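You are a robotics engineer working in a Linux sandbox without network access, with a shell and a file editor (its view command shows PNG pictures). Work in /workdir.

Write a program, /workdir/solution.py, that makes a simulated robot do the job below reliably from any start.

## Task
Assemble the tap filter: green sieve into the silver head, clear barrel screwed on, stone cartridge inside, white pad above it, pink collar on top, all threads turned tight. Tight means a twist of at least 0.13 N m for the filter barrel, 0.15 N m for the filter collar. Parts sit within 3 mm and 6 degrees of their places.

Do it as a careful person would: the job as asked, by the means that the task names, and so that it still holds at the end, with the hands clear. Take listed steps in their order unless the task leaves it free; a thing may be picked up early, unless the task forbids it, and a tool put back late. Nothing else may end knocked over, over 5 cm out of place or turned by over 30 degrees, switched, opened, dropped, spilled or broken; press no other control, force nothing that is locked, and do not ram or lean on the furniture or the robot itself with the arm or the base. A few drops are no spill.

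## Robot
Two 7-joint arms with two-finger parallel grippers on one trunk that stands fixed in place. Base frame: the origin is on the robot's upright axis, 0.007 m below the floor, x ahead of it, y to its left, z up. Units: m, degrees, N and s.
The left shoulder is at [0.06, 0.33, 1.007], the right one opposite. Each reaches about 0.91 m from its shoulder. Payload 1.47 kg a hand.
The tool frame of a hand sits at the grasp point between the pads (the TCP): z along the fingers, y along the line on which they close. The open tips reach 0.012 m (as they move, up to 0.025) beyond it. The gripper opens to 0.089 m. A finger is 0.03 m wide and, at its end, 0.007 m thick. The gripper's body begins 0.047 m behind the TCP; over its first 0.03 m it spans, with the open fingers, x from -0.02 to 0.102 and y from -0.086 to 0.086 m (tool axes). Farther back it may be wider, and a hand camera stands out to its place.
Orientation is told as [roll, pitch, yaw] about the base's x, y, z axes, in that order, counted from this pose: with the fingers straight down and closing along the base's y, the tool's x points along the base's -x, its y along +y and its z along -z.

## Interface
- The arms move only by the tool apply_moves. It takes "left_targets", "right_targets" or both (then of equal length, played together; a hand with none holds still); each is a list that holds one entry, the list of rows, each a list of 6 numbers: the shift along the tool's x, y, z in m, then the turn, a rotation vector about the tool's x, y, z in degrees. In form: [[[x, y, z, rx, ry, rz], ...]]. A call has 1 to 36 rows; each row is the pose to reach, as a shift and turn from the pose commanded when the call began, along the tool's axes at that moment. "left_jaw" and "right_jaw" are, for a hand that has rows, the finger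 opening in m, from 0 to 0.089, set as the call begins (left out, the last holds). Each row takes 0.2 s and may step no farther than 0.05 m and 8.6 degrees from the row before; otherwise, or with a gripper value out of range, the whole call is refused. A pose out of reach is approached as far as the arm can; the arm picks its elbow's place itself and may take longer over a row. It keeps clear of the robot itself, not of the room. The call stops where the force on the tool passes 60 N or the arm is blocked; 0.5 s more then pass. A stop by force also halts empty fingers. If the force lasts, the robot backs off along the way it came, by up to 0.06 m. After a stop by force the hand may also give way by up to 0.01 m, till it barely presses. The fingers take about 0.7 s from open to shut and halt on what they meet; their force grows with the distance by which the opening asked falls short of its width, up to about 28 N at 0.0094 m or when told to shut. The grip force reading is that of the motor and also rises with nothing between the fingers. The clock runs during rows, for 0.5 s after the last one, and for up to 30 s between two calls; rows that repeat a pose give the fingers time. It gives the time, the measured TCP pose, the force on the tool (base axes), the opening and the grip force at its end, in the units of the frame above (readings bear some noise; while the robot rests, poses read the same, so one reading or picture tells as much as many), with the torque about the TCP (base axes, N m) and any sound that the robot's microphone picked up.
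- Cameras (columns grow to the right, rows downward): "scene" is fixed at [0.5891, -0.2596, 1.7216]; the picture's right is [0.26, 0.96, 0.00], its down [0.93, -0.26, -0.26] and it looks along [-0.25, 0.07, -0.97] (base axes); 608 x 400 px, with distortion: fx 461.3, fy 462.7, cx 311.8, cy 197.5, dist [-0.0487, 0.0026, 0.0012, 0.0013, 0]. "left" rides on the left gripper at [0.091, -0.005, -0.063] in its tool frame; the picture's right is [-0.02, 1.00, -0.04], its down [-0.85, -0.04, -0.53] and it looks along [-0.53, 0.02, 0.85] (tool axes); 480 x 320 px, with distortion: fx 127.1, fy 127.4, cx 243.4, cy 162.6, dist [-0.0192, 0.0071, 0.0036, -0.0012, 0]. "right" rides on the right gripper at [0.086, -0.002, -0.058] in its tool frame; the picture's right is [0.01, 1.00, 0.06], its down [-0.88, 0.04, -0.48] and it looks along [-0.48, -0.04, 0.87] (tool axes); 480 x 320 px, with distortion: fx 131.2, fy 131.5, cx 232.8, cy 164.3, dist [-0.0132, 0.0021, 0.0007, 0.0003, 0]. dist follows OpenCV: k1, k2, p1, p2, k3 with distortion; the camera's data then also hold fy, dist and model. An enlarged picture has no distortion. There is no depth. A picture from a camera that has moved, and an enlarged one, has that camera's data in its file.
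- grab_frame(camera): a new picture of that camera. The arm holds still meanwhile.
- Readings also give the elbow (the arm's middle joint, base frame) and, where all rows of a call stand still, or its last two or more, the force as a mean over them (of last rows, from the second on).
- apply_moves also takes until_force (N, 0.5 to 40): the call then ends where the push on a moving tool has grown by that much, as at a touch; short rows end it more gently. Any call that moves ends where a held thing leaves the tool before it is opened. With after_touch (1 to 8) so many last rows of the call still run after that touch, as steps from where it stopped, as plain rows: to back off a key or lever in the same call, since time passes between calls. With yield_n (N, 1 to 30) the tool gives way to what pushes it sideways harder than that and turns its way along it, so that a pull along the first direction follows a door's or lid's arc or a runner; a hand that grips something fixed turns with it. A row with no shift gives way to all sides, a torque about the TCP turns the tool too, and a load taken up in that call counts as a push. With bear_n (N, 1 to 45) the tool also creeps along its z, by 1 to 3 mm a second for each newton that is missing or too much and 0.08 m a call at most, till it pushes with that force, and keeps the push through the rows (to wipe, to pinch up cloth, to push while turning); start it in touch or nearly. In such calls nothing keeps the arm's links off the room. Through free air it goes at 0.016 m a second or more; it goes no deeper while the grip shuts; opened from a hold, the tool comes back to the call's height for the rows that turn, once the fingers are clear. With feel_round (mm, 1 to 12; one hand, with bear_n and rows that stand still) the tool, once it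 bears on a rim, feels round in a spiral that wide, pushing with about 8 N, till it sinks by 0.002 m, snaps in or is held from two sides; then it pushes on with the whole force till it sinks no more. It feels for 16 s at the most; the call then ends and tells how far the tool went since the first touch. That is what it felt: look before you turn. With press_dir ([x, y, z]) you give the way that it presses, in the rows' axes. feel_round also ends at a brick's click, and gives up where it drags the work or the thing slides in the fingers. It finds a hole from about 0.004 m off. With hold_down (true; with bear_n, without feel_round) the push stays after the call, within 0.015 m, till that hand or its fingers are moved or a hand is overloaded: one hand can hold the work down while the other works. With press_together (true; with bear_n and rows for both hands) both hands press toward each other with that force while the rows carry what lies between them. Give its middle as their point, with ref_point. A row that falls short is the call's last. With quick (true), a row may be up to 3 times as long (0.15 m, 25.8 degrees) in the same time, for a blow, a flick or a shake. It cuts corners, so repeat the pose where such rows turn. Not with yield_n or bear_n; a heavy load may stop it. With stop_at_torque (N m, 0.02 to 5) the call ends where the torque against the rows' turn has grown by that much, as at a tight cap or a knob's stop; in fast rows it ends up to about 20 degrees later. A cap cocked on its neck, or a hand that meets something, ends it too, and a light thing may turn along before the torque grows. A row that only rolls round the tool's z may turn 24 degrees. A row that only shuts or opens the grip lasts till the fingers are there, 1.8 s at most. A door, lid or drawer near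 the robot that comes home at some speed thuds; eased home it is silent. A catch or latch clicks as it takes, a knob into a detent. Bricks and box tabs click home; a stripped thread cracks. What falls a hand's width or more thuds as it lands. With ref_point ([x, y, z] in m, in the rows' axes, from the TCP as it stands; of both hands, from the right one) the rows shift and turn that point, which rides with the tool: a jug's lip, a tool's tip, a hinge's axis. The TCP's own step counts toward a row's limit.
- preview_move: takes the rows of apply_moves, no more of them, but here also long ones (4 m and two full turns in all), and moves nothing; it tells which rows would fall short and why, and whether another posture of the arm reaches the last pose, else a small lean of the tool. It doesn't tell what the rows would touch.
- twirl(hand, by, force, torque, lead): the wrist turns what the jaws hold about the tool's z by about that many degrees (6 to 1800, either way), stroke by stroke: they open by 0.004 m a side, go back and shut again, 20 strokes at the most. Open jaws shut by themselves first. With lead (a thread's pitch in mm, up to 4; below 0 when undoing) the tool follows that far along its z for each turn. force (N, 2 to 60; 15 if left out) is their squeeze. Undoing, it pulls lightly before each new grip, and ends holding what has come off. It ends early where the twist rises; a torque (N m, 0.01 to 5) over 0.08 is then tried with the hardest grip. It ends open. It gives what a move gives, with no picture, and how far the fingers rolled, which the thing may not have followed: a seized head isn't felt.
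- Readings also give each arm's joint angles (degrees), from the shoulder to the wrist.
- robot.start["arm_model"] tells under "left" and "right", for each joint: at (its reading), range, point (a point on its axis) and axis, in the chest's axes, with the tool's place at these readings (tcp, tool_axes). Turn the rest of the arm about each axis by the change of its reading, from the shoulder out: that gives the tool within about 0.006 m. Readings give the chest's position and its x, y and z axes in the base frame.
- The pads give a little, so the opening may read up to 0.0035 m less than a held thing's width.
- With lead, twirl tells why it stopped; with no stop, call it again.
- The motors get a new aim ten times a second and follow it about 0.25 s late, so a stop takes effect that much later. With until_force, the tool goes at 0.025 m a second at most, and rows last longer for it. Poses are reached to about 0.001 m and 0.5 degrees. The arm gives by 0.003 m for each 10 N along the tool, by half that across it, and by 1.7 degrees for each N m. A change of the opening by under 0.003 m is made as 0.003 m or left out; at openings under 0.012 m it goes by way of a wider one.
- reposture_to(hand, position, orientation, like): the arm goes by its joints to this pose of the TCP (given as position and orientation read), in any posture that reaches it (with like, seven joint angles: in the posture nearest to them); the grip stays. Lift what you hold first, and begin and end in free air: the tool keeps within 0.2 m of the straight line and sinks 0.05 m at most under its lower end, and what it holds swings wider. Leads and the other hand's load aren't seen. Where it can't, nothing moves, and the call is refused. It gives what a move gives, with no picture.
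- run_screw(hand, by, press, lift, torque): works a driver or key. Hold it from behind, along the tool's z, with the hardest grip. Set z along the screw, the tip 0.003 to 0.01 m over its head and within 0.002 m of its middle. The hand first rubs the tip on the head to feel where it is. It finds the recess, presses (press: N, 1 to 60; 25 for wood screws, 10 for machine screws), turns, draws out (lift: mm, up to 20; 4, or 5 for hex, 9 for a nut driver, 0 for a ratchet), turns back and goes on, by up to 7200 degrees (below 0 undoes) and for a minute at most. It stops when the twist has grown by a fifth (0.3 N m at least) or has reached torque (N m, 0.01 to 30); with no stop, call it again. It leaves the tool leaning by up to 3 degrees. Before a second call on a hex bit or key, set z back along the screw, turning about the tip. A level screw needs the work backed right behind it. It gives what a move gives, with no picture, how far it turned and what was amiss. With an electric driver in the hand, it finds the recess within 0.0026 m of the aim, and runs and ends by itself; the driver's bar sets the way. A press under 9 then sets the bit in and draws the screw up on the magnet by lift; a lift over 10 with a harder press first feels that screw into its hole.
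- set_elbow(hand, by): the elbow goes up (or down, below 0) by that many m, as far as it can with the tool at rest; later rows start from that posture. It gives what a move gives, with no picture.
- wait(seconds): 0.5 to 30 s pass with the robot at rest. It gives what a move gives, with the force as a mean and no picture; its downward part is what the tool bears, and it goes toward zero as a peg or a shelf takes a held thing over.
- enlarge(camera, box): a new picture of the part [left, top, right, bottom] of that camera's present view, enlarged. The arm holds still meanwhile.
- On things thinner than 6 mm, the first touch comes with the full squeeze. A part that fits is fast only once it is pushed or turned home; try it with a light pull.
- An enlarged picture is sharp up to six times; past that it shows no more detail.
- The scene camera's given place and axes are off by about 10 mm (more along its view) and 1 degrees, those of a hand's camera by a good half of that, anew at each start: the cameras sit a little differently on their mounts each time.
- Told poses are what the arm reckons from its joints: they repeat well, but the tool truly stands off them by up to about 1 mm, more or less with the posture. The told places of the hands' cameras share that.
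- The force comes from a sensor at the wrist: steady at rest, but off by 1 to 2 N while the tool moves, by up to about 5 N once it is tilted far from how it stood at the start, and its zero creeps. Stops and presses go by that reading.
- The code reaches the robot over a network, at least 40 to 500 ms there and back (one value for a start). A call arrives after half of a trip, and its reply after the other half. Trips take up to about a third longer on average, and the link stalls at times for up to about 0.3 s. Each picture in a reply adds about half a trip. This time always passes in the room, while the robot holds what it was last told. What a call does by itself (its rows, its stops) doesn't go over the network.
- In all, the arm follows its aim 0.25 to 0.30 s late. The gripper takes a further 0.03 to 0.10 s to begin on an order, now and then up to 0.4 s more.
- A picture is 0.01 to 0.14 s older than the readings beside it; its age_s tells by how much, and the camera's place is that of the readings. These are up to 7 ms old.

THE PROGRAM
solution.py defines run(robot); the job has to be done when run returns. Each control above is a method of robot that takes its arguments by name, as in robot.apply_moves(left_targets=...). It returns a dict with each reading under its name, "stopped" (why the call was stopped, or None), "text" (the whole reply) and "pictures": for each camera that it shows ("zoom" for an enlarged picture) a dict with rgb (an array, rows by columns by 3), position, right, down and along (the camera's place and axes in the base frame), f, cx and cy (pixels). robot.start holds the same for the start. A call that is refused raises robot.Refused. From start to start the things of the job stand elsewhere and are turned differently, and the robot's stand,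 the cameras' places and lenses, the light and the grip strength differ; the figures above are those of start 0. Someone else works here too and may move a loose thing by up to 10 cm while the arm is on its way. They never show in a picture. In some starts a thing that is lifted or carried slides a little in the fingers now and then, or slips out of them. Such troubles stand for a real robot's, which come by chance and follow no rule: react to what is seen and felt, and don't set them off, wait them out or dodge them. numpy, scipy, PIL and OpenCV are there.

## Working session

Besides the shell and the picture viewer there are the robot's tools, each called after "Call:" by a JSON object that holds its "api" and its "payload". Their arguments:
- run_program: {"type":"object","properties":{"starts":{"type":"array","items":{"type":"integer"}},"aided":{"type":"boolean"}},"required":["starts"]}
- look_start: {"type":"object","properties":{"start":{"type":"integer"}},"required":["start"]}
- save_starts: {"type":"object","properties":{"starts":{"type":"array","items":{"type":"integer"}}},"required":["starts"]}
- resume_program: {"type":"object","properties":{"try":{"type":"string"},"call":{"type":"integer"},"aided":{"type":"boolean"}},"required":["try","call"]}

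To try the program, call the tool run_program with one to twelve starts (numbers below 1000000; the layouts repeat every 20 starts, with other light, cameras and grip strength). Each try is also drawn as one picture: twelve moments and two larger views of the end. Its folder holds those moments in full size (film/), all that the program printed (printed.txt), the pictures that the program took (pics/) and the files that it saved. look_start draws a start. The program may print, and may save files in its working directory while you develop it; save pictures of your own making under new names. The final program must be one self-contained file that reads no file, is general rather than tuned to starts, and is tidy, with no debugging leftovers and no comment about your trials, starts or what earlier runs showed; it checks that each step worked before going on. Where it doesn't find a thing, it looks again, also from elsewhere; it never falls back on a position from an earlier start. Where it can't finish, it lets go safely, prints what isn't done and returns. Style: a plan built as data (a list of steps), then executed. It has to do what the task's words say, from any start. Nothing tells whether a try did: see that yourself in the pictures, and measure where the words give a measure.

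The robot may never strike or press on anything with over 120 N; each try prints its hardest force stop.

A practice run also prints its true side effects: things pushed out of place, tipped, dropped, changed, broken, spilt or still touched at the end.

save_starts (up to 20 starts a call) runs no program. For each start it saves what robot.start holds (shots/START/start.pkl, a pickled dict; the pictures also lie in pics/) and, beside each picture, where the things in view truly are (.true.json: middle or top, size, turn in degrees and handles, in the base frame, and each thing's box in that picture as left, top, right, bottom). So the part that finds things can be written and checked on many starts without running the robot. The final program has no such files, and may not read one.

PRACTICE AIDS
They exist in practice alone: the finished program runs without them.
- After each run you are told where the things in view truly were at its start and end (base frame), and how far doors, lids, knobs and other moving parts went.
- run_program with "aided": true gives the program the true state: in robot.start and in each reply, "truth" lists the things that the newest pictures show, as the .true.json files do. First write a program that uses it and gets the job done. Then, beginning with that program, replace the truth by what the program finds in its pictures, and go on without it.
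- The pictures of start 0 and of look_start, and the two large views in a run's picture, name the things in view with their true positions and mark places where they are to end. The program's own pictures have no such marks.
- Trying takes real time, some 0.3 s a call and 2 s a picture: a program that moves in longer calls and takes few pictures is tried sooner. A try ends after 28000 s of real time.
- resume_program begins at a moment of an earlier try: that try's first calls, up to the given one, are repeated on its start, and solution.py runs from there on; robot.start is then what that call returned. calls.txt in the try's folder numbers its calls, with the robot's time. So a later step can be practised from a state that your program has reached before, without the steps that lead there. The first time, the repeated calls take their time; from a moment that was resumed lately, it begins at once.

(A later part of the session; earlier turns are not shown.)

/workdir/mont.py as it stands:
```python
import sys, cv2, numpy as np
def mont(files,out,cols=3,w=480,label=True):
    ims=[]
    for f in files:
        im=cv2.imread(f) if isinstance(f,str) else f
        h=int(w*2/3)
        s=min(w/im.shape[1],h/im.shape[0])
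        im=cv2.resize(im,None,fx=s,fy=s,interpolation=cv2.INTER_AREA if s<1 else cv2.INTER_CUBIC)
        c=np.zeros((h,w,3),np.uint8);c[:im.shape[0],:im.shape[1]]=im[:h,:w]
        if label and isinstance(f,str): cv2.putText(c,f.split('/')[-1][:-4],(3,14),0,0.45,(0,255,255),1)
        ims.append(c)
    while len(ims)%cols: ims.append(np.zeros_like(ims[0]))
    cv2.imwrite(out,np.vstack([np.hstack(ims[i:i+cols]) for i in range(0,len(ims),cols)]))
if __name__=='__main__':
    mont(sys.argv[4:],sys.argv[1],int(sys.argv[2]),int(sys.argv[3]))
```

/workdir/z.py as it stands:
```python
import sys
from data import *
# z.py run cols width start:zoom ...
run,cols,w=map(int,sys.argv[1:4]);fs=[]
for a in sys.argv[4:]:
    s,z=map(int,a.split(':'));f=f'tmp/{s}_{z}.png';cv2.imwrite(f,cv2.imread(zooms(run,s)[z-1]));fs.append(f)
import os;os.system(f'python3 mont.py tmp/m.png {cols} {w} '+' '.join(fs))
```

View /workdir/tmp/m.png

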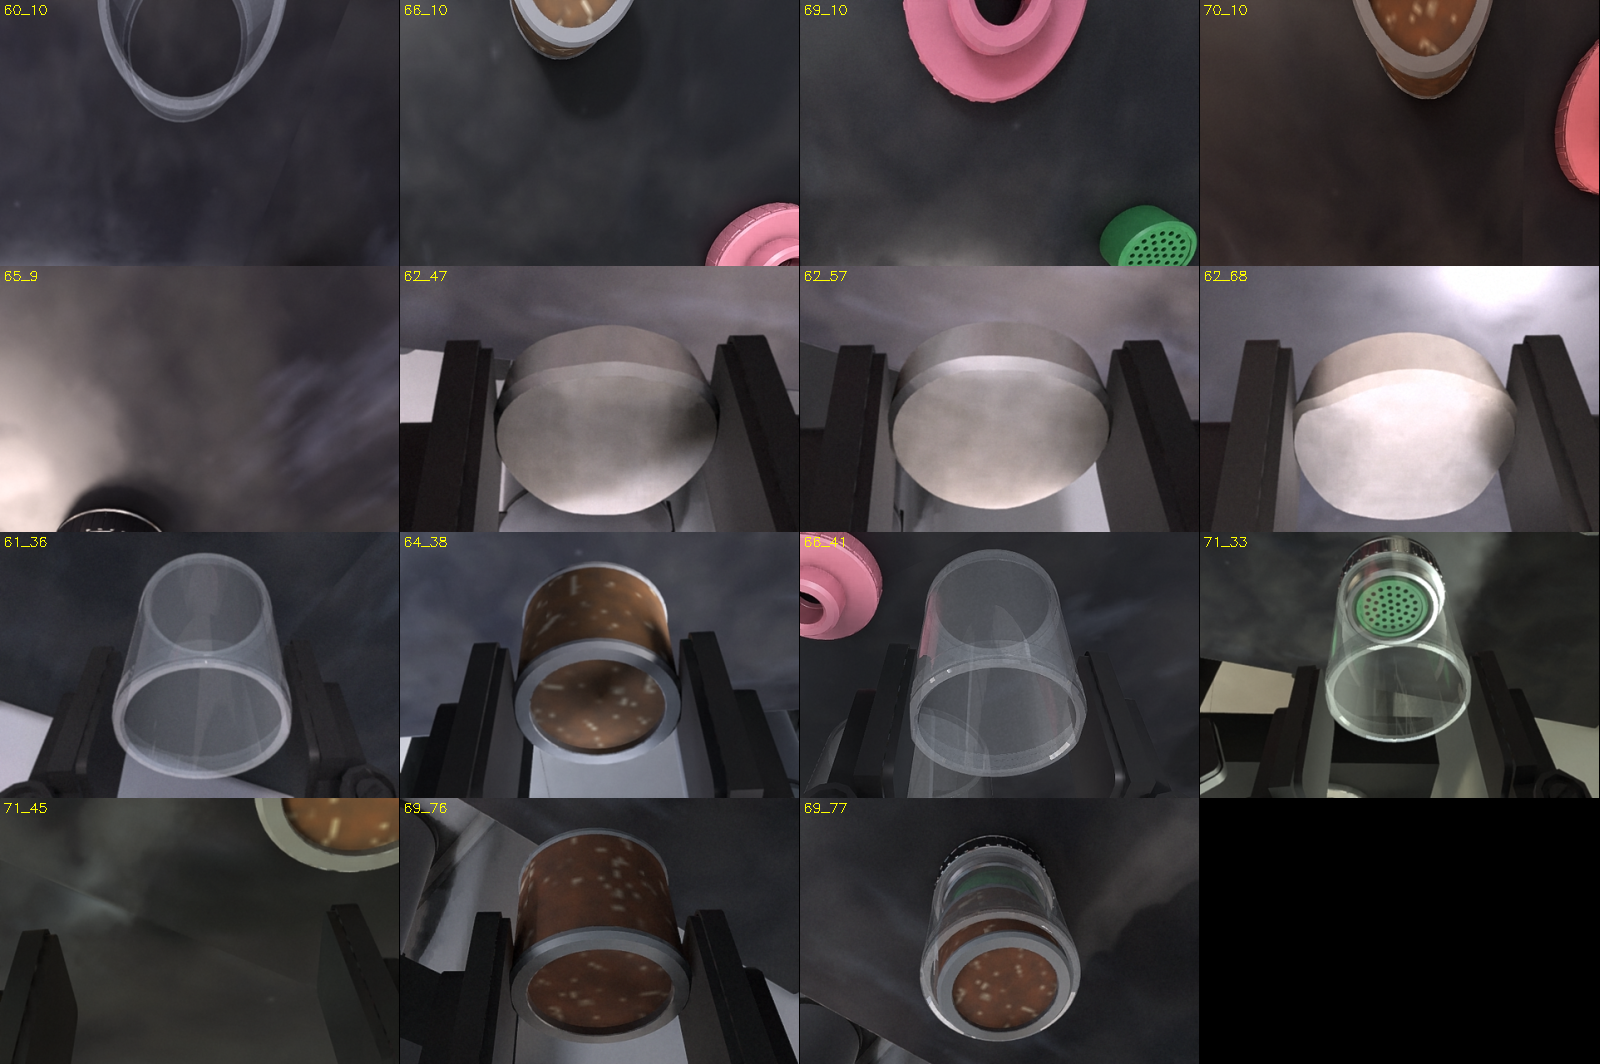

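```bash
cd /workdir && for s in 60 61 62 63 64 65 66 67 68 69 71; do echo "== $s"; grep -E "^   load" runs/026_start$s/log.txt | sed 's/ \+/ /g; s/ -\?0\. *\]/]/g; s/load //; s/lean//; s/upright/u/' | cut -c1-120; done; grep -vE "twist|turned" runs/026_start69/log.txt | sed -n '/put the sieve/,/SETBACK/p' | cut -c1-150
```

```text
== 60
== 61
 sieve  [0.12 0.33] [-0.61 0.26] u [-0.54 0.37] 0.998 1.312 gap -1.076
 barrel  [0.12 0.19] [ 2. -0.11] u [ 1.64 -0.19] 0.994 1.370 gap 0.690
 barrel  [0.33 0.25] [ 0.57 0.18] u [ 0.36 0.04] 1.002 1.230 gap -0.510
 head  [0. 0.39] [-0.22 -0.15] u [ 0.16 -0.12] 0.998 0.786 gap 0.690
 cartridge  [0.36 0.7 ] [-0.65 0.01] u [-0.2 -0.17] 1.003 1.261 gap -1.285
== 62
 sieve  [-0.04 0.95] [-1.17 -0.1] u [-0.86 -0.14] 1.004 1.302 gap -0.381
 barrel  [-0.36] [ 0.84 -0.16] u [ 0.87 -0.01] 0.996 1.127 gap -0.692
 head  [0.] [-0.01 0.5] u [-0.19 0.48] 0.998 0.799 gap -0.192
 cartridge  [0.17 0.17] [0.14 0.54] u [0.21 0.52] 0.997 1.346 gap -0.704
 pad  [2.43 0.97] [-5.2 0.47 -0.01] u [-3.96 0.31 -0.01] 0.982 0.814 gap -2.117
== 63
 sieve  [0.93 0.67] [-0.34 0.13] u [ 0.3 0.04] 0.973 1.210 gap -0.461
 barrel  [ 0.06 -0.26] [ 0.57 -0.37] u [ 0.62 -0.54] 0.999 1.374 gap 0.784
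 head  [0.13 0.22] [-1.05 -0.35] u [-0.73 -0.16] 1.001 1.012 gap 0.784
 cartridge  [0.34 0.5 ] [-0.41 -0.07] u [-0.06 0.04] 0.998 1.061 gap -0.314
 pad  [ 0.55 -0.49] [ 0.65 -0.61] u [ 0.72 -0.46] 1.002 1.041 gap -1.714
 collar  [ 0.08 -0.44] [ 0.07 -0.17] u [ 0.2 -0.33] 1.002 1.178 gap -0.118
 head  [0. 0.09] [-0.34 -0.88] u [-0.13 -0.88] 1.001 1.149 gap 0.282
== 64
 sieve  [-0.39 0.51] [0.15 0.26] u [0.33 0.2] 0.998 1.295 gap -0.536
 barrel  [ 0.3 -0.14] [-0.07 0.4] u [-0.14 0.18] 0.998 1.235 gap 0.818
 head  [-0.06 0.08] [ 0.3 0.31] u [ 0.2 0.29] 0.997 1.010 gap 0.818
 cartridge  [-0.39 4.73] [-0.45 0.16] u [ 2.81 0.05] 0.966 1.130 gap -1.103
 cartridge  [-0.11 0.43] [-0.68 0.42] u [-0.44 0.23] 1.002 1.269 gap -0.703
 pad  [-2.09 3.57] [-1.7 1.94] u [-0.72 0.82] 0.966 0.877 gap -1.710
 collar  [-0.37 -0.3 ] [-0.08 -0.33] u [ 0.14 -0.27] 1.003 1.272 gap 0.768
 head  [0. 0.44] [-0.59 0.45] u [ 0.03 0.56] 1.000 1.218 gap 0.768
 head  [0. 0.22] [ 0.34 0.37] u [ 0.41 0.41] 0.996 1.247 gap 0.368
== 65
 sieve  [-1.36 0.28] [-0.96 0.57 0.01] u [-0.46 0.59] 0.989 1.161 gap -0.802
== 66
 sieve  [ 0.23 -0.23] [-0.07 -0.84 -0.01] u [ 0.02 -0.9 -0.01] 0.993 1.430 gap -0.804
 barrel  [ 0.37 -0.33] [ 1.6 0.54] u [ 1.86 0.39] 0.986 1.094 gap -0.734
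 barrel  [0. 0.35] [-0.62 0.27] u [-0.78 0.32] 1.003 1.199 gap 0.866
== 67
 sieve  [-0.39 0.29] [-0.63 0.31] u [-0.49 0.31] 0.995 1.223 gap -0.706
 barrel  [-0.28 -0.07] [-0.68 0.07] u [-0.46 0.2] 1.005 1.230 gap -0.521
 head  [-0.06 0.2 ] [-0.18 0.06] u [0.04 0.04] 1.000 1.047 gap 0.679
 cartridge  [-0.34 0.62] [ 0.04 0.24] u [ 0.31 0.26] 0.997 1.098 gap -0.407
 pad  [2.23 2.97] [-2.34 -0.25 -0.01] u [-1.32 0.5 -0.01] 0.964 0.823 gap -1.826
 collar  [-0.33 -0.15] [-0.09 -0.13] u [ 0.04 -0.04] 1.003 1.292 gap -0.161
 head  [0.] [ 0.62 0.52] u [ 0.56 0.51] 0.999 1.245 gap 0.639
== 68
 sieve  [-0.43 0.79] [0.03 0.8] u [0.28 0.76] 0.992 1.065 gap -0.822
 barrel  [0.02 0.3 ] [0.45 0.2] u [ 0.18 0.36] 0.997 1.225 gap 0.470
 head  [0.23 0.4 ] [-0.38 0.21] u [ 0.21 0.48] 1.001 0.941 gap 0.470
 head  [0.16 0.37] [-0.35 0.14] u [0.17 0.39] 1.000 0.928 gap 0.670
 head  [0.4 0.31] [-0.88 0.01] u [-0.54 0.52] 1.001 0.968 gap 0.670
== 69
 sieve  [0.54 0.94] [-1.82 0. 0.01] u [-1.21 0.12] 0.997 1.235 gap -0.602
 barrel  [-1.08 0.24] [ 0.66 -0.15] u [ 0.8 0.08] 1.003 0.944 gap 0.471
 head  [0.07 0.07] [-0.19 0.43] u [-0.29 0.53] 0.998 0.969 gap 0.471
 cartridge  [-0.62 -0.05] [0.53 0.4] u [0.57 0.03] 0.994 0.997 gap -1.419
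== 71
 sieve  [-0.24 0.64] [0.38 0.04] u [0.6 0.02] 0.990 1.198 gap -0.982
 barrel  [0.12] [-1.17 -0.22] u [-1.12 -0.26] 1.006 1.340 gap 0.683
 head  [-1.56 4.37] [6.98 1.86 0.03] u [10.2 0.3 0.04] 0.905 0.986 gap 0.683
 head  [-0.48 0.69] [-0.47 0.99] u [ 0.88 0.53] 1.002 0.900 gap 0.683
 cartridge  [ 0.32 -0.1 ] [ 0.14 -0.13] u [ 0.24 -0.] 0.998 1.269 gap -0.672
 pad  [1.44 1.74] [-2.97 -0.29 0.01] u [-1.65 -0.53] 0.976 0.862 gap -1.161
 collar  [-0.43 -0.03] [-1.22 0.41] u [-0.95 0.48] 1.008 1.226 gap -0.105
 head  [-0.08] [ 0.25 0.14] u [ 0.43 0.05] 1.001 1.172 gap 0.795
## call 114 t=162 cpu=43 put the sieve into the head
   pick sieve right call 116 uv [0.17 0.34] yaw-easy -45 tilt 0
   pre [-0.91 -0.3   0.  ] 0.996
   load sieve lean [0.54 0.94] [-1.82  0.    0.01] upright [-1.21  0.12  0.  ] 0.997 1.235 gap -0.602
   proud sieve -0.714
   TRUE hea[0. 0. 0.] t0 sie[ 0. -1. -0.] t0
## call 134 t=192 cpu=43 screw the barrel on
   pick barrel right call 136 uv [0.25 0.43] yaw-easy -15 tilt 0
   pre [-0.61  0.2  -0.  ] 1.003
   load barrel lean [-1.08  0.24] [ 0.66 -0.15 -0.  ] upright [ 0.8   0.08 -0.  ] 1.003 0.944 gap 0.471
   touch barrel [-0.58 -0.28 -3.03]
   stroke 3.246 0.800
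   stroke 2.146 1.100
   stroke 1.246 0.900
   stroke 1.546 -0.300
   stroke 1.446 0.100
## call 176 t=315 cpu=44 turn the barrel tight
   pick head right call 178 uv [0.1  0.27] yaw-easy -45 tilt 0
   pre [-0.65  0.09 -0.  ] 1.000
   load head lean [0.07 0.07] [-0.19  0.43 -0.  ] upright [-0.29  0.53 -0.  ] 0.998 0.969 gap 0.471
   held [ 0.2 -0.8 -0.9] [0.09 0.01 0.02] 0.048
   call 190 apply_moves STOPPED stopped in row 3 (right hand): the torque grew by the amount asked; the commanded pose is now the measured one
## call 202 t=362 cpu=44 check the barrel's seat
   inspect -0.427
   TRUE hea[0. 0. 0.] t0 sie[ 0. -2.  6.] t23 bar[ 0.  0. -0.] t0
## call 204 t=363 cpu=44 put the cartridge into the barrel
   pick cartridge right call 206 uv [0.12 0.51] yaw-easy 0 tilt 0
   pre [-0.24  0.78 -0.  ] 1.005
   load cartridge lean [-0.62 -0.05] [0.53 0.4  0.  ] upright [0.57 0.03 0.  ] 0.994 0.997 gap -1.419
   proud cartridge 16.566
   SETBACK call 224 zoom 77 the cartridge sits +17 mm off its height < carry_out <genexpr> attempt drop_in check_insert
```

```bash
cd /workdir && grep -E "twist|turned" runs/026_start69/log.txt | tr '\n' ';' | sed 's/  */ /g' | cut -c1-900; echo; python3 z.py 26 4 400 69:62 69:63 69:66 69:67 69:69 69:70 69:71 69:72; for s in 61 62 63 64 66 67 68 71; do echo "== $s"; grep -E "touch|stroke|proud|inspect" runs/026_start$s/log.txt | sed 's/stroke \([-0-9.]*\) .*/\1/; s/touch \([a-z]*\) .* \([-0-9.]*\) *\]/\1 \2/' | tr '\n' ';' | sed 's/  */ /g'; echo; grep TRUE runs/026_start$s/log.txt | tail -1; done
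```

```text
 turned [ 0.3 -1.1 4. ] [-0.02 0.06 0.04] [ 0.8 -0.34 2.42]; turned [ 0.8 -0.8 3.6] [0.03 0.01 0.03] [ 0.3 -0.34 2.62]; turned [ 0.1 -1.5 3.9] [0.01 0.04 0.03] [ 0.7 -0.34 2.22]; turned [ 0.4 -1.7 3.7] [0.01 0.03 0.03] [ 0.3 -0.54 2.32]; turned [-3.1 -1.2 8.4] [0.13 0.16 0.09] [0.5 0.26 3.52]; turned [-2.1 -3.5 8.6] [0.08 0.26 0.1 ] [-0.1 -1.14 3.82]; twist 2.000 0.120; twist 3.500 0.130; twist 5.000 0.130; twist 6.500 0.270; twist 8.000 0.540;

== 61
 proud sieve -0.585; barrel -1.79; 4.371; 3.071; 2.071; 1.271; 0.371; 0.671; inspect -0.906; proud cartridge -1.251;
   TRUE hea[0. 0. 0.] t0 sie[ 0.  0. -0.] t0 bar[ 0.  0. -0.] t0 car[ 0.  1. -0.] t0
== 62
 proud sieve 0.002; barrel -2.77; 2.592; 1.892; 1.492; inspect 0.007; proud cartridge -1.095;
   TRUE hea[0. 0. 0.] t0 sie[0. 1. 0.] t0 bar[ 0.  0. -1.] t0 car[-1.  0. -0.] t0
== 63
 proud sieve -0.108; barrel -2.71; 3.294; 2.294; 1.494; 1.694; 1.894; 2.094; 2.194; 2.194; 2.194; inspect 0.015; proud cartridge -0.520; proud pad -1.024; collar -4.12; 1.879; 0.279; -1.221; -1.721; inspect -0.923;
   TRUE hea[0. 0. 0.] t0 sie[ 0. -1. -0.] t0 bar[0. 0. 0.] t0 car[ 0. -1. -1.] t0 pad[-1. -1. -1.] t0 col[ 0.  0. -1.] t0
== 64
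 proud sieve -0.638; barrel -3.42; 3.288; 2.188; 1.388; 1.588; 2.188; 2.588; 3.588; 3.788; 4.388; inspect 0.019; proud cartridge -0.952; proud pad -1.169; collar -2.22; 2.564; 2.264; 1.264; 1.564; 2.264; 3.264; 3.364; 3.564; 4.064;
   TRUE hea[0. 0. 0.] t0 sie[ 1.  1. -0.] t0 bar[ 0.  0. -0.] t0 car[ 1. -1. -0.] t0 pad[ 1.  1. -1.] t0
== 66
 proud sieve -0.665; barrel -3.46; 3.226; 2.526; 1.326; 0.826;
   TRUE hea[0. 0. 0.] t0 sie[ 0.  0. -0.] t0
== 67
 proud sieve -0.021; barrel -1.98; 3.552; 2.652; 1.552; 0.952; inspect -0.820; proud cartridge -0.987; proud pad -0.973; collar -3.43; 2.021; 0.921; -0.279; -0.479; inspect -1.365;
   TRUE hea[0. 0. 0.] t0 sie[0. 1. 0.] t0 bar[ 0.  0. -0.] t0 car[0. 0. 0.] t0 pad[ 0.  0. -1.] t0 col[ 0.  0. -1.] t0
== 68
 proud sieve -0.394; barrel -2.92; 2.818; 1.118; -0.382; -0.682;
   TRUE hea[0. 0. 0.] t0 sie[ 0. -1. -0.] t0
== 71
 proud sieve -0.340; barrel -1.77; 4.286; 3.286; 2.286; 1.286; 1.486; inspect -0.435; proud cartridge -0.684; proud pad -0.880; collar -3.46; 3.537; 2.037; 0.537; -0.263; -0.163;
   TRUE hea[0. 0. 0.] t0 sie[ 0.  1. -0.] t0 bar[ 0.  0. -1.] t0 car[-1.  0. -0.] t0 pad[ 1.  0. -1.] t0
```

View /workdir/tmp/m.png

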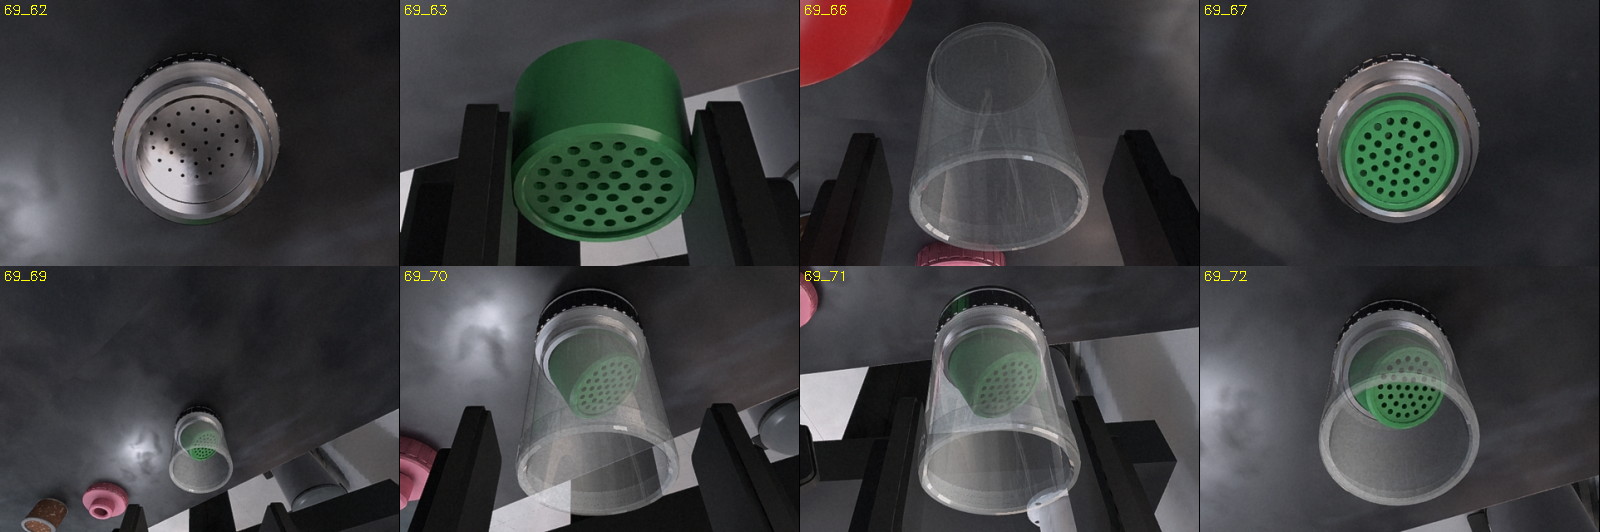

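```bash
cd /workdir && ls runs/026_start69/film; sed -n '143,178p' runs/026_start69/calls.txt | tr '\n' ';' | sed 's/ s apply_moves//g'
```

```text
00_0s.png
01_20s.png
02_43s.png
03_68s.png
04_94s.png
05_125s.png
06_154s.png
07_199s.png
08_248s.png
09_303s.png
10_385s.png
11_431s.png
143 207.2;144 207.2 s enlarge;145 207.4 s enlarge;146 208.9;147 212.5;148 220.9;149 221.8;150 223.2;151 230.2;152 231.6;153 238.9;154 239.7;155 241.1;156 248.1;157 249.5;158 256.9;159 257.7;160 259.1;161 266.1;162 267.8;163 275.0;164 275.8;165 277.2;166 284.2;167 285.9;168 293.1;169 293.9;170 295.7;171 302.8;172 304.2;173 311.4;174 312.2;175 313.6;176 314.7;177 317.5;178 317.6 s enlarge;
```

View /workdir/runs/026_start69/film.png

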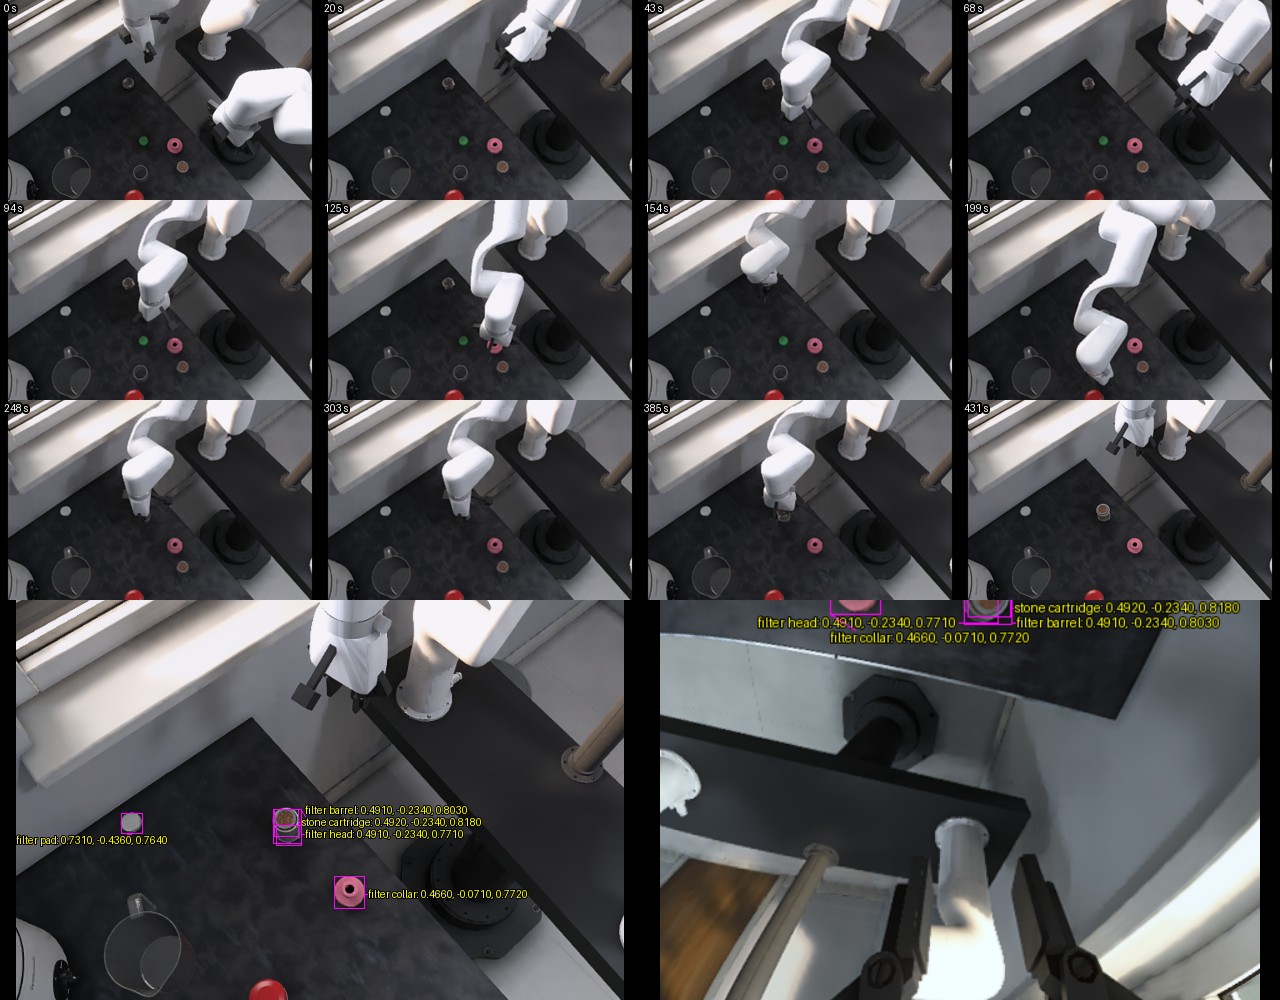

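```bash
cd /workdir && cat > exp/peek.py <<'E'
def run(robot):
    r = robot.grab_frame(camera="right")
    for t in r.get("truth") or []:
        if t["name"].split()[-1] in ("sieve", "head", "barrel"): print(t["name"], t["centre"], t["foot_top_z"], t.get("tilt"))
E
cp exp/peek.py solution.py
```

```text
(no output)
```

Call:
{"api": "resume_program", "payload": {"try": "026_start69", "call": 166, "aided": true}}

```text
start 69: the program ran to its end; ended at 284 s after 1 calls; force stops 0; side effects: the hand isn't clear of tf barrel; picture: runs/027_start69/film.png
truly, at the start (base frame, m): filter head middle [0.464, -0.389, 0.771], turned 101.0 degrees; filter sieve middle [0.549, -0.152, 0.769], turned 3.0 degrees; stone cartridge middle [0.493, 0.01, 0.775], turned -131.0 degrees; filter pad middle [0.731, -0.436, 0.764], turned 70.0 degrees; filter barrel middle [0.624, -0.057, 0.786], turned -178.0 degrees; filter collar middle [0.466, -0.071, 0.772], turned -52.0 degrees; dial middle [0.69, 0.002, 0.806], turned to 0.0 degrees (shut 0.0, open 355.0); kitchen timer middle [0.69, 0.002, 0.776], turned -75.0 degrees; kitchen scale middle [0.686, 0.218, 0.768], turned -55.0 degrees
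truly, at the end (base frame, m): filter head middle [0.491, -0.233, 0.771], turned 74.0 degrees; filter sieve middle [0.492, -0.233, 0.787], turned -26.0 degrees; stone cartridge middle [0.493, 0.01, 0.775], turned -131.0 degrees; filter pad middle [0.731, -0.436, 0.764], turned 70.0 degrees; filter barrel middle [0.491, -0.233, 0.803], turned 8.0 degrees; filter collar middle [0.466, -0.071, 0.772], turned -52.0 degrees; dial middle [0.69, 0.002, 0.806], turned to 0.0 degrees (shut 0.0, open 355.0); kitchen timer middle [0.69, 0.002, 0.776], turned -75.0 degrees; measuring jug middle [0.8, -0.171, 0.831], turned -106.0 degrees; food cupboard door middle [0.407, -0.245, 0.475], turned to 0.0 degrees (shut 0.0, open 88.0)
truly, parts that move: dial turns from 0 (shut) to 355 (open) degrees: 0 at the start, 0 to 0 on the way, 0 at the end; food cupboard door turns from 0 (shut) to 88 (open) degrees: 0 at the start, 0 to 0 on the way, 0 at the end; top drawer slides from 0 (shut) to 380 (open) mm: 0 at the start, 0 to 0 on the way, 0 at the end; rice cooker heat dial turns from 210 (shut) to 0 (open) degrees: 210 at the start, 210 to 210 on the way, 210 at the end; middle drawer slides from 0 (shut) to 380 (open) mm: 0 at the start, 0 to 0 on the way, 0 at the end
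filter head [0.491, -0.233, 0.771] [0.759, 0.784] 0
filter sieve [0.492, -0.233, 0.787] [0.768, 0.806] 29
filter barrel [0.491, -0.233, 0.803] [0.776, 0.831] 0
```

Call:
{"api": "resume_program", "payload": {"try": "026_start69", "call": 149, "aided": true}}

```text
start 69: the program ran to its end; ended at 222 s after 1 calls; force stops 0; side effects: tf barrel is still touched; picture: runs/028_start69/film.png
truly, at the start (base frame, m): filter head middle [0.464, -0.389, 0.771], turned 101.0 degrees; filter sieve middle [0.549, -0.152, 0.769], turned 3.0 degrees; stone cartridge middle [0.493, 0.01, 0.775], turned -131.0 degrees; filter pad middle [0.731, -0.436, 0.764], turned 70.0 degrees; filter barrel middle [0.624, -0.057, 0.786], turned -178.0 degrees; filter collar middle [0.466, -0.071, 0.772], turned -52.0 degrees; dial middle [0.69, 0.002, 0.806], turned to 0.0 degrees (shut 0.0, open 355.0); kitchen timer middle [0.69, 0.002, 0.776], turned -75.0 degrees; kitchen scale middle [0.686, 0.218, 0.768], turned -55.0 degrees
truly, at the end (base frame, m): filter head middle [0.492, -0.234, 0.772], turned 95.0 degrees; filter sieve middle [0.493, -0.234, 0.789], turned -11.0 degrees; stone cartridge middle [0.493, 0.01, 0.775], turned -131.0 degrees; filter pad middle [0.731, -0.436, 0.764], turned 70.0 degrees; filter barrel middle [0.492, -0.234, 0.808], turned 56.0 degrees; filter collar middle [0.466, -0.071, 0.772], turned -52.0 degrees; dial middle [0.69, 0.002, 0.806], turned to 0.0 degrees (shut 0.0, open 355.0); kitchen timer middle [0.69, 0.002, 0.776], turned -75.0 degrees; measuring jug middle [0.8, -0.171, 0.831], turned -106.0 degrees; food cupboard door middle [0.407, -0.245, 0.475], turned to 0.0 degrees (shut 0.0, open 88.0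)
truly, parts that move: dial turns from 0 (shut) to 355 (open) degrees: 0 at the start, 0 to 0 on the way, 0 at the end; food cupboard door turns from 0 (shut) to 88 (open) degrees: 0 at the start, 0 to 0 on the way, 0 at the end; top drawer slides from 0 (shut) to 380 (open) mm: 0 at the start, 0 to 0 on the way, 0 at the end; rice cooker heat dial turns from 210 (shut) to 0 (open) degrees: 210 at the start, 210 to 210 on the way, 210 at the end; middle drawer slides from 0 (shut) to 380 (open) mm: 0 at the start, 0 to 0 on the way, 0 at the end
filter head [0.492, -0.234, 0.772] [0.759, 0.785] 1
filter sieve [0.493, -0.234, 0.789] [0.769, 0.808] 33
filter barrel [0.492, -0.234, 0.808] [0.78, 0.836] 1
```

```bash
cd /workdir && cat > exp/peek2.py <<'E'
def show(robot, tag):
    r = robot.grab_frame(camera="right"); T = {t["name"].split()[-1]: t for t in r["truth"]}
    print(tag, r["right_position"][2], r["right_force"], r["right_torque"][2], *[(k[:3], T[k]["foot_top_z"][0], T[k].get("tilt")) for k in ("head", "sieve", "barrel") if k in T])
def run(robot):
    show(robot, "touch")
    robot.apply_moves(right_targets=[[[0, 0, 0.0025, 0, 0, 0]]]); show(robot, "bear")
    for i in range(8):
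        robot.apply_moves(right_targets=[[[0, 0, 0.002 * a / 360, 0, 0, a] for a in (8, 16, 24, 32)]]); show(robot, 32 * (i + 1))
E
cp exp/peek2.py solution.py
```

```text
(no output)
```

Call:
{"api": "resume_program", "payload": {"try": "026_start69", "call": 147, "aided": true}}

```text
start 69: the program crashed; ended at 213 s after 1 calls; force stops 0; side effects: tf barrel is still touched; picture: runs/029_start69/film.png
truly, at the start (base frame, m): filter head middle [0.464, -0.389, 0.771], turned 101.0 degrees; filter sieve middle [0.549, -0.152, 0.769], turned 3.0 degrees; stone cartridge middle [0.493, 0.01, 0.775], turned -131.0 degrees; filter pad middle [0.731, -0.436, 0.764], turned 70.0 degrees; filter barrel middle [0.624, -0.057, 0.786], turned -178.0 degrees; filter collar middle [0.466, -0.071, 0.772], turned -52.0 degrees; dial middle [0.69, 0.002, 0.806], turned to 0.0 degrees (shut 0.0, open 355.0); kitchen timer middle [0.69, 0.002, 0.776], turned -75.0 degrees; kitchen scale middle [0.686, 0.218, 0.768], turned -55.0 degrees
truly, at the end (base frame, m): filter head middle [0.492, -0.234, 0.772], turned 107.0 degrees; filter sieve middle [0.493, -0.234, 0.789], turned 0.0 degrees; stone cartridge middle [0.493, 0.01, 0.775], turned -131.0 degrees; filter pad middle [0.731, -0.436, 0.764], turned 70.0 degrees; filter barrel middle [0.491, -0.234, 0.81], turned -48.0 degrees; filter collar middle [0.466, -0.071, 0.772], turned -52.0 degrees; dial middle [0.69, 0.002, 0.806], turned to 0.0 degrees (shut 0.0, open 355.0); kitchen timer middle [0.69, 0.002, 0.776], turned -75.0 degrees; measuring jug middle [0.8, -0.171, 0.831], turned -106.0 degrees; food cupboard door middle [0.407, -0.245, 0.475], turned to 0.0 degrees (shut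 0.0, open 88.0)
truly, parts that move: dial turns from 0 (shut) to 355 (open) degrees: 0 at the start, 0 to 0 on the way, 0 at the end; food cupboard door turns from 0 (shut) to 88 (open) degrees: 0 at the start, 0 to 0 on the way, 0 at the end; top drawer slides from 0 (shut) to 380 (open) mm: 0 at the start, 0 to 0 on the way, 0 at the end; rice cooker heat dial turns from 210 (shut) to 0 (open) degrees: 210 at the start, 210 to 210 on the way, 210 at the end; middle drawer slides from 0 (shut) to 380 (open) mm: 0 at the start, 0 to 0 on the way, 0 at the end
Traceback (most recent call last):
  File "solution.py", line 5, in run
    show(robot, "touch")
    ~~~~^^^^^^^^^^^^^^^^
  File "solution.py", line 3, in show
    print(tag, r["right_position"][2], r["right_force"], r["right_torque"][2], *[(k[:3], T[k]["foot_top_z"][0], T[k].get("tilt")) for k in ("head", "sieve", "barrel") if k in T])
               ~^^^^^^^^^^^^^^^^^^
KeyError: 'right_position'
```

```bash
cd /workdir && cat > exp/peek2.py <<'E'
def show(robot, r):
    T = {t["name"].split()[-1]: t for t in robot.enlarge(camera="right", box=[160, 100, 320, 207])["truth"]}
    print(r["right_position"], r["right_force"], *["%s %s %s %s" % (k[:3], T[k]["centre"][:2], T[k]["foot_top_z"][0], T[k].get("tilt")) for k in ("head", "sieve", "barrel") if k in T])
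def run(robot):
    show(robot, robot.apply_moves(right_targets=[[[0, 0, 0.004 * i, 0, 0, 0] for i in (1, 2, 3)]]))
    for i in range(9):
        show(robot, robot.apply_moves(right_targets=[[[0, 0, 0.0008, 0, 0, 0]]]))
E
cp exp/peek2.py solution.py
```

```text
(no output)
```

Call:
{"api": "resume_program", "payload": {"try": "026_start69", "call": 146, "aided": true}}

```text
start 69: the program ran to its end; ended at 219 s after 20 calls; force stops 0; side effects: tf barrel is still touched; picture: runs/030_start69/film.png
truly, at the start (base frame, m): filter head middle [0.464, -0.389, 0.771], turned 101.0 degrees; filter sieve middle [0.549, -0.152, 0.769], turned 3.0 degrees; stone cartridge middle [0.493, 0.01, 0.775], turned -131.0 degrees; filter pad middle [0.731, -0.436, 0.764], turned 70.0 degrees; filter barrel middle [0.624, -0.057, 0.786], turned -178.0 degrees; filter collar middle [0.466, -0.071, 0.772], turned -52.0 degrees; dial middle [0.69, 0.002, 0.806], turned to 0.0 degrees (shut 0.0, open 355.0); kitchen timer middle [0.69, 0.002, 0.776], turned -75.0 degrees; kitchen scale middle [0.686, 0.218, 0.768], turned -55.0 degrees
truly, at the end (base frame, m): filter head middle [0.492, -0.234, 0.772], turned 108.0 degrees; filter sieve middle [0.493, -0.234, 0.788], turned -27.0 degrees; stone cartridge middle [0.493, 0.01, 0.775], turned -131.0 degrees; filter pad middle [0.731, -0.436, 0.764], turned 70.0 degrees; filter barrel middle [0.492, -0.234, 0.809], turned -48.0 degrees; filter collar middle [0.466, -0.071, 0.772], turned -52.0 degrees; dial middle [0.69, 0.002, 0.806], turned to 0.0 degrees (shut 0.0, open 355.0); kitchen timer middle [0.69, 0.002, 0.776], turned -75.0 degrees; measuring jug middle [0.8, -0.171, 0.831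], turned -106.0 degrees; food cupboard door middle [0.407, -0.245, 0.475], turned to 0.0 degrees (shut 0.0, open 88.0)
truly, parts that move: dial turns from 0 (shut) to 355 (open) degrees: 0 at the start, 0 to 0 on the way, 0 at the end; food cupboard door turns from 0 (shut) to 88 (open) degrees: 0 at the start, 0 to 0 on the way, 0 at the end; top drawer slides from 0 (shut) to 380 (open) mm: 0 at the start, 0 to 0 on the way, 0 at the end; rice cooker heat dial turns from 210 (shut) to 0 (open) degrees: 210 at the start, 210 to 210 on the way, 210 at the end; middle drawer slides from 0 (shut) to 380 (open) mm: 0 at the start, 0 to 0 on the way, 0 at the end
[0.4914, -0.2338, 0.846] [-0.3, -0.2, -0.4] hea [0.492, -0.234] 0.759 0 sie [0.492, -0.235] 0.763 0 bar [0.49, -0.234] 0.786 1
[0.4912, -0.2338, 0.8447] [0.0, -0.1, -0.1] hea [0.492, -0.234] 0.759 0 sie [0.492, -0.235] 0.763 0 bar [0.49, -0.234] 0.785 1
[0.4913, -0.2338, 0.8448] [0.0, -0.1, -0.1] hea [0.492, -0.234] 0.759 0 sie [0.492, -0.235] 0.763 0 bar [0.49, -0.234] 0.785 1
[0.4912, -0.2338, 0.8436] [-0.2, -0.1, -0.1] hea [0.492, -0.234] 0.759 0 sie [0.492, -0.235] 0.763 0 bar [0.49, -0.234] 0.784 1
[0.491, -0.2338, 0.8424] [-0.1, 0.0, -0.4] hea [0.491, -0.234] 0.759 2 sie [0.492, -0.234] 0.77 43 bar [0.491, -0.234] 0.782 2
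[0.4912, -0.2338, 0.8422] [-0.1, 0.1, -0.4] hea [0.492, -0.235] 0.759 2 sie [0.492, -0.234] 0.771 37 bar [0.491, -0.234] 0.782 2
[0.4915, -0.2339, 0.8415] [0.3, -0.3, 1.3] hea [0.492, -0.234] 0.758 2 sie [0.492, -0.234] 0.77 38 bar [0.491, -0.234] 0.782 2
[0.4916, -0.2339, 0.8415] [0.1, -0.3, 3.0] hea [0.492, -0.234] 0.758 2 sie [0.492, -0.234] 0.77 38 bar [0.491, -0.234] 0.782 2
[0.4918, -0.2339, 0.8414] [-0.6, -0.7, 5.0] hea [0.492, -0.234] 0.758 1 sie [0.492, -0.234] 0.77 38 bar [0.491, -0.234] 0.782 1
[0.4924, -0.2344, 0.8412] [-0.7, -1.5, 6.6] hea [0.492, -0.234] 0.759 1 sie [0.493, -0.234] 0.77 38 bar [0.492, -0.234] 0.782 1
```

```bash
cd /workdir && cat > exp/peek3.py <<'E'
import numpy as np
from scipy.spatial.transform import Rotation as R
def truth(robot):
    return {t["name"].split()[-1]: t for t in robot.enlarge(camera="right", box=[160, 100, 320, 207])["truth"]}
def run(robot):
    A = R.from_euler("xyz", robot.start["right_orientation"], degrees=True).as_matrix() @ np.diag([-1, 1, -1.])
    print(robot.start["right_orientation"], robot.start["right_position"])
    def go(d, n=1): return robot.apply_moves(right_targets=[[[*(np.array(d) * 1e-3 @ A * (i + 1) / n), 0, 0, 0] for i in range(n)]])
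    go([1.2, -0.3, -12], 4)
    last = np.zeros(3); ref = None
    for k, off in enumerate([0, 0.5, 0.5, 0.8, 0.8, 0.8, 1.1, 1.1, 1.1, 1.4, 1.4, 1.4, 1.7, 1.7, 1.7, 2, 2, 2]):
        a = k * 2.2
        r0 = go([off * np.cos(a), off * np.sin(a), 0])
        r = go([0, 0, -5], 5); T = truth(robot)
        p0 = np.array(r0["right_position"]) * 1e3
        print(off, None if ref is None else (p0 - ref)[:2].round(1), r["right_force"][2], "head", T["head"].get("tilt"), "sieve", T["sieve"]["foot_top_z"][0], T["sieve"].get("tilt"), T["sieve"].get("turn", T["sieve"].get("yaw")), end=" | ")
        r = go([0, 0, 5], 5); U = truth(robot); ref = np.array(r["right_position"]) * 1e3
        print("lifted: head", U["head"]["foot_top_z"][0])
        if T["sieve"].get("tilt", 0) > 10 or U["head"]["foot_top_z"][0] > 0.7605: break
E
cp exp/peek3.py solution.py
```

```text
(no output)
```

Call:
{"api": "resume_program", "payload": {"try": "026_start69", "call": 146, "aided": true}}

```text
start 69: the program ran to its end; ended at 215 s after 6 calls; force stops 0; side effects: tf barrel is still touched; picture: runs/031_start69/film.png
truly, at the start (base frame, m): filter head middle [0.464, -0.389, 0.771], turned 101.0 degrees; filter sieve middle [0.549, -0.152, 0.769], turned 3.0 degrees; stone cartridge middle [0.493, 0.01, 0.775], turned -131.0 degrees; filter pad middle [0.731, -0.436, 0.764], turned 70.0 degrees; filter barrel middle [0.624, -0.057, 0.786], turned -178.0 degrees; filter collar middle [0.466, -0.071, 0.772], turned -52.0 degrees; dial middle [0.69, 0.002, 0.806], turned to 0.0 degrees (shut 0.0, open 355.0); kitchen timer middle [0.69, 0.002, 0.776], turned -75.0 degrees; kitchen scale middle [0.686, 0.218, 0.768], turned -55.0 degrees
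truly, at the end (base frame, m): filter head middle [0.492, -0.235, 0.776], turned 107.0 degrees; filter sieve middle [0.492, -0.235, 0.778], turned 12.0 degrees; stone cartridge middle [0.493, 0.01, 0.775], turned -131.0 degrees; filter pad middle [0.731, -0.436, 0.764], turned 70.0 degrees; filter barrel middle [0.492, -0.234, 0.814], turned -49.0 degrees; filter collar middle [0.466, -0.071, 0.772], turned -52.0 degrees; dial middle [0.69, 0.002, 0.806], turned to 0.0 degrees (shut 0.0, open 355.0); kitchen timer middle [0.69, 0.002, 0.776], turned -75.0 degrees; measuring jug middle [0.8, -0.171, 0.831], turned -106.0 degrees; food cupboard door middle [0.407, -0.245, 0.475], turned to 0.0 degrees (shut 0.0, open 88.0); kitchen scale tare button middle [0.648, 0.124, 0.778], slid to -0.0 (shut 0.0, open 0.002)
truly, parts that move: dial turns from 0 (shut) to 355 (open) degrees: 0 at the start, 0 to 0 on the way, 0 at the end; food cupboard door turns from 0 (shut) to 88 (open) degrees: 0 at the start, 0 to 0 on the way, 0 at the end; kitchen scale tare button slides from 0 (shut) to 2 (open) mm: -0 at the start, -0 to -0 on the way, -0 at the end
[-0.1, -0.2, -39.5] [0.4912, -0.2338, 0.8576]
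0 None 0.0 head 1 sieve 0.763 1 12.0 | lifted: head 0.763
```

```bash
cd /workdir && cat > exp/peek4.py <<'E'
def run(robot):
    print(" | ".join(l for l in robot.start["text"].split("\n") if not l.startswith(("chest", "right_f", "right_t", "right_g", "left_f", "left_t", "left_g"))))
E
cp exp/peek4.py solution.py; sed -n '128,137p' runs/026_start68/calls.txt | tr '\n' ';'; grep -B3 -A1 "SETBACK call 95" runs/026_start60/log.txt | cut -c1-150;  grep -B3 -A3 "SETBACK call 89" runs/026_start65/log.txt | cut -c1-150
```

```text
128 256.3 s apply_moves;129 257.9 s apply_moves;130 259.6 s apply_moves;131 260.9 s apply_moves;132 264.8 s apply_moves;133 266.3 s apply_moves;134 267.5 s apply_moves;135 274.2 s apply_moves;136 275.8 s apply_moves;137 277.3 s apply_moves;   pre [0.   0.42 0.  ] 0.995
   pick sieve right call 89 uv [0.22 0.18] yaw-easy -90 tilt 20
   pre [0.07 0.72 0.03] 0.997
   SETBACK call 95 zoom 37 the right hand finds no free way < drop_in bring_over take set_down reach
   SETBACK call 101 zoom 37 not found standing on the counter: collar, sieve, cartridge, pad, barrel, head < carry_out <genexpr> attempt recover surve
## call 81 t=129 cpu=15 screw the barrel on
   pick barrel right call 83 uv [0.26 0.42] yaw-easy 135 tilt -20
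   pre [ 0.73  1.1  -0.26] 1.000
   SETBACK call 89 zoom 37 the right hand finds no free way < screw_on bring_over take set_down reach
   pick barrel right call 105 uv [0.26 0.42] yaw-easy 135 tilt -20
   pre [ 0.11 -0.   -0.04] 0.999
   SETBACK call 111 zoom 45 the right hand finds no free way < screw_on bring_over take set_down reach
```

Call:
{"api": "resume_program", "payload": {"try": "026_start68", "call": 135}}

```text
start 68: the program ran to its end; ended at 274 s after 0 calls; force stops 0; side effects: none; picture: runs/032_start68/film.png
truly, at the start (base frame, m): filter head middle [0.571, -0.359, 0.762], turned 16.0 degrees; filter sieve middle [0.448, -0.271, 0.76], turned -113.0 degrees; stone cartridge middle [0.588, -0.264, 0.766], turned -120.0 degrees; filter pad middle [0.415, -0.517, 0.755], turned -150.0 degrees; filter barrel middle [0.489, -0.196, 0.777], turned -37.0 degrees; filter collar middle [0.567, -0.533, 0.763], turned -68.0 degrees; kitchen scale tare button middle [0.678, -0.041, 0.768], slid to -0.0 (shut 0.0, open 0.002); kitchen scale middle [0.766, 0.01, 0.758], turned -92.0 degrees
truly, at the end (base frame, m): filter head middle [0.572, -0.359, 0.762], turned 68.0 degrees; filter sieve middle [0.572, -0.359, 0.764], turned -57.0 degrees; stone cartridge middle [0.588, -0.264, 0.766], turned -120.0 degrees; filter pad middle [0.415, -0.517, 0.755], turned -150.0 degrees; filter barrel middle [0.572, -0.359, 0.795], turned -144.0 degrees; filter collar middle [0.567, -0.533, 0.763], turned -68.0 degrees; measuring jug middle [0.802, -0.385, 0.822], turned -75.0 degrees; dial middle [0.773, -0.187, 0.797], turned to 0.0 degrees (shut 0.0, open 355.0); kitchen timer middle [0.773, -0.187, 0.766], turned -79.0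 degrees; kitchen scale tare button middle [0.678, -0.041, 0.768], slid to -0.0 (shut 0.0, open 0.002); rice cooker heat dial middle [0.842, -0.591, 0.803], turned to 210.0 degrees (shut 210.0, open 0.0); kitchen scale middle [0.766, 0.01, 0.758], turned -92.0 degrees
truly, parts that move: kitchen scale tare button slides from 0 (shut) to 2 (open) mm: -0 at the start, -0 to -0 on the way, -0 at the end; dial turns from 0 (shut) to 355 (open) degrees: 0 at the start, 0 to 0 on the way, 0 at the end; food cupboard door turns from 0 (shut) to 88 (open) degrees: 0 at the start, 0 to 0 on the way, 0 at the end; rice cooker heat dial turns from 210 (shut) to 0 (open) degrees: 210 at the start, 210 to 210 on the way, 210 at the end; top drawer slides from 0 (shut) to 380 (open) mm: 34.4 at the start, 34.4 to 34.4 on the way, 34.4 at the end; middle drawer slides from 0 (shut) to 380 (open) mm: 0 at the start, 0 to 0 on the way, 0 at the end
time_s: 274.2 | left_position: [0.2752, 0.5448, 1.0857] | left_orientation: [0.6, 0.0, -135.3] | left_joint angles: [-19.8, -36.0, -17.7, 127.6, -9.8, 87.0, 10.8] | left_elbow: [-0.069, 0.3, 1.273] | right_position: [0.5721, -0.3584, 0.8839] | right_orientation: [-0.1, 0.0, 161.9] | right_joint angles: [46.4, 21.8, -54.1, 113.7, 21.6, 55.1, -0.3] | right_elbow: [0.1849, -0.26, 1.2679] | left joints allow a turn about the tool's z of: [260.0, -250.0]
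```

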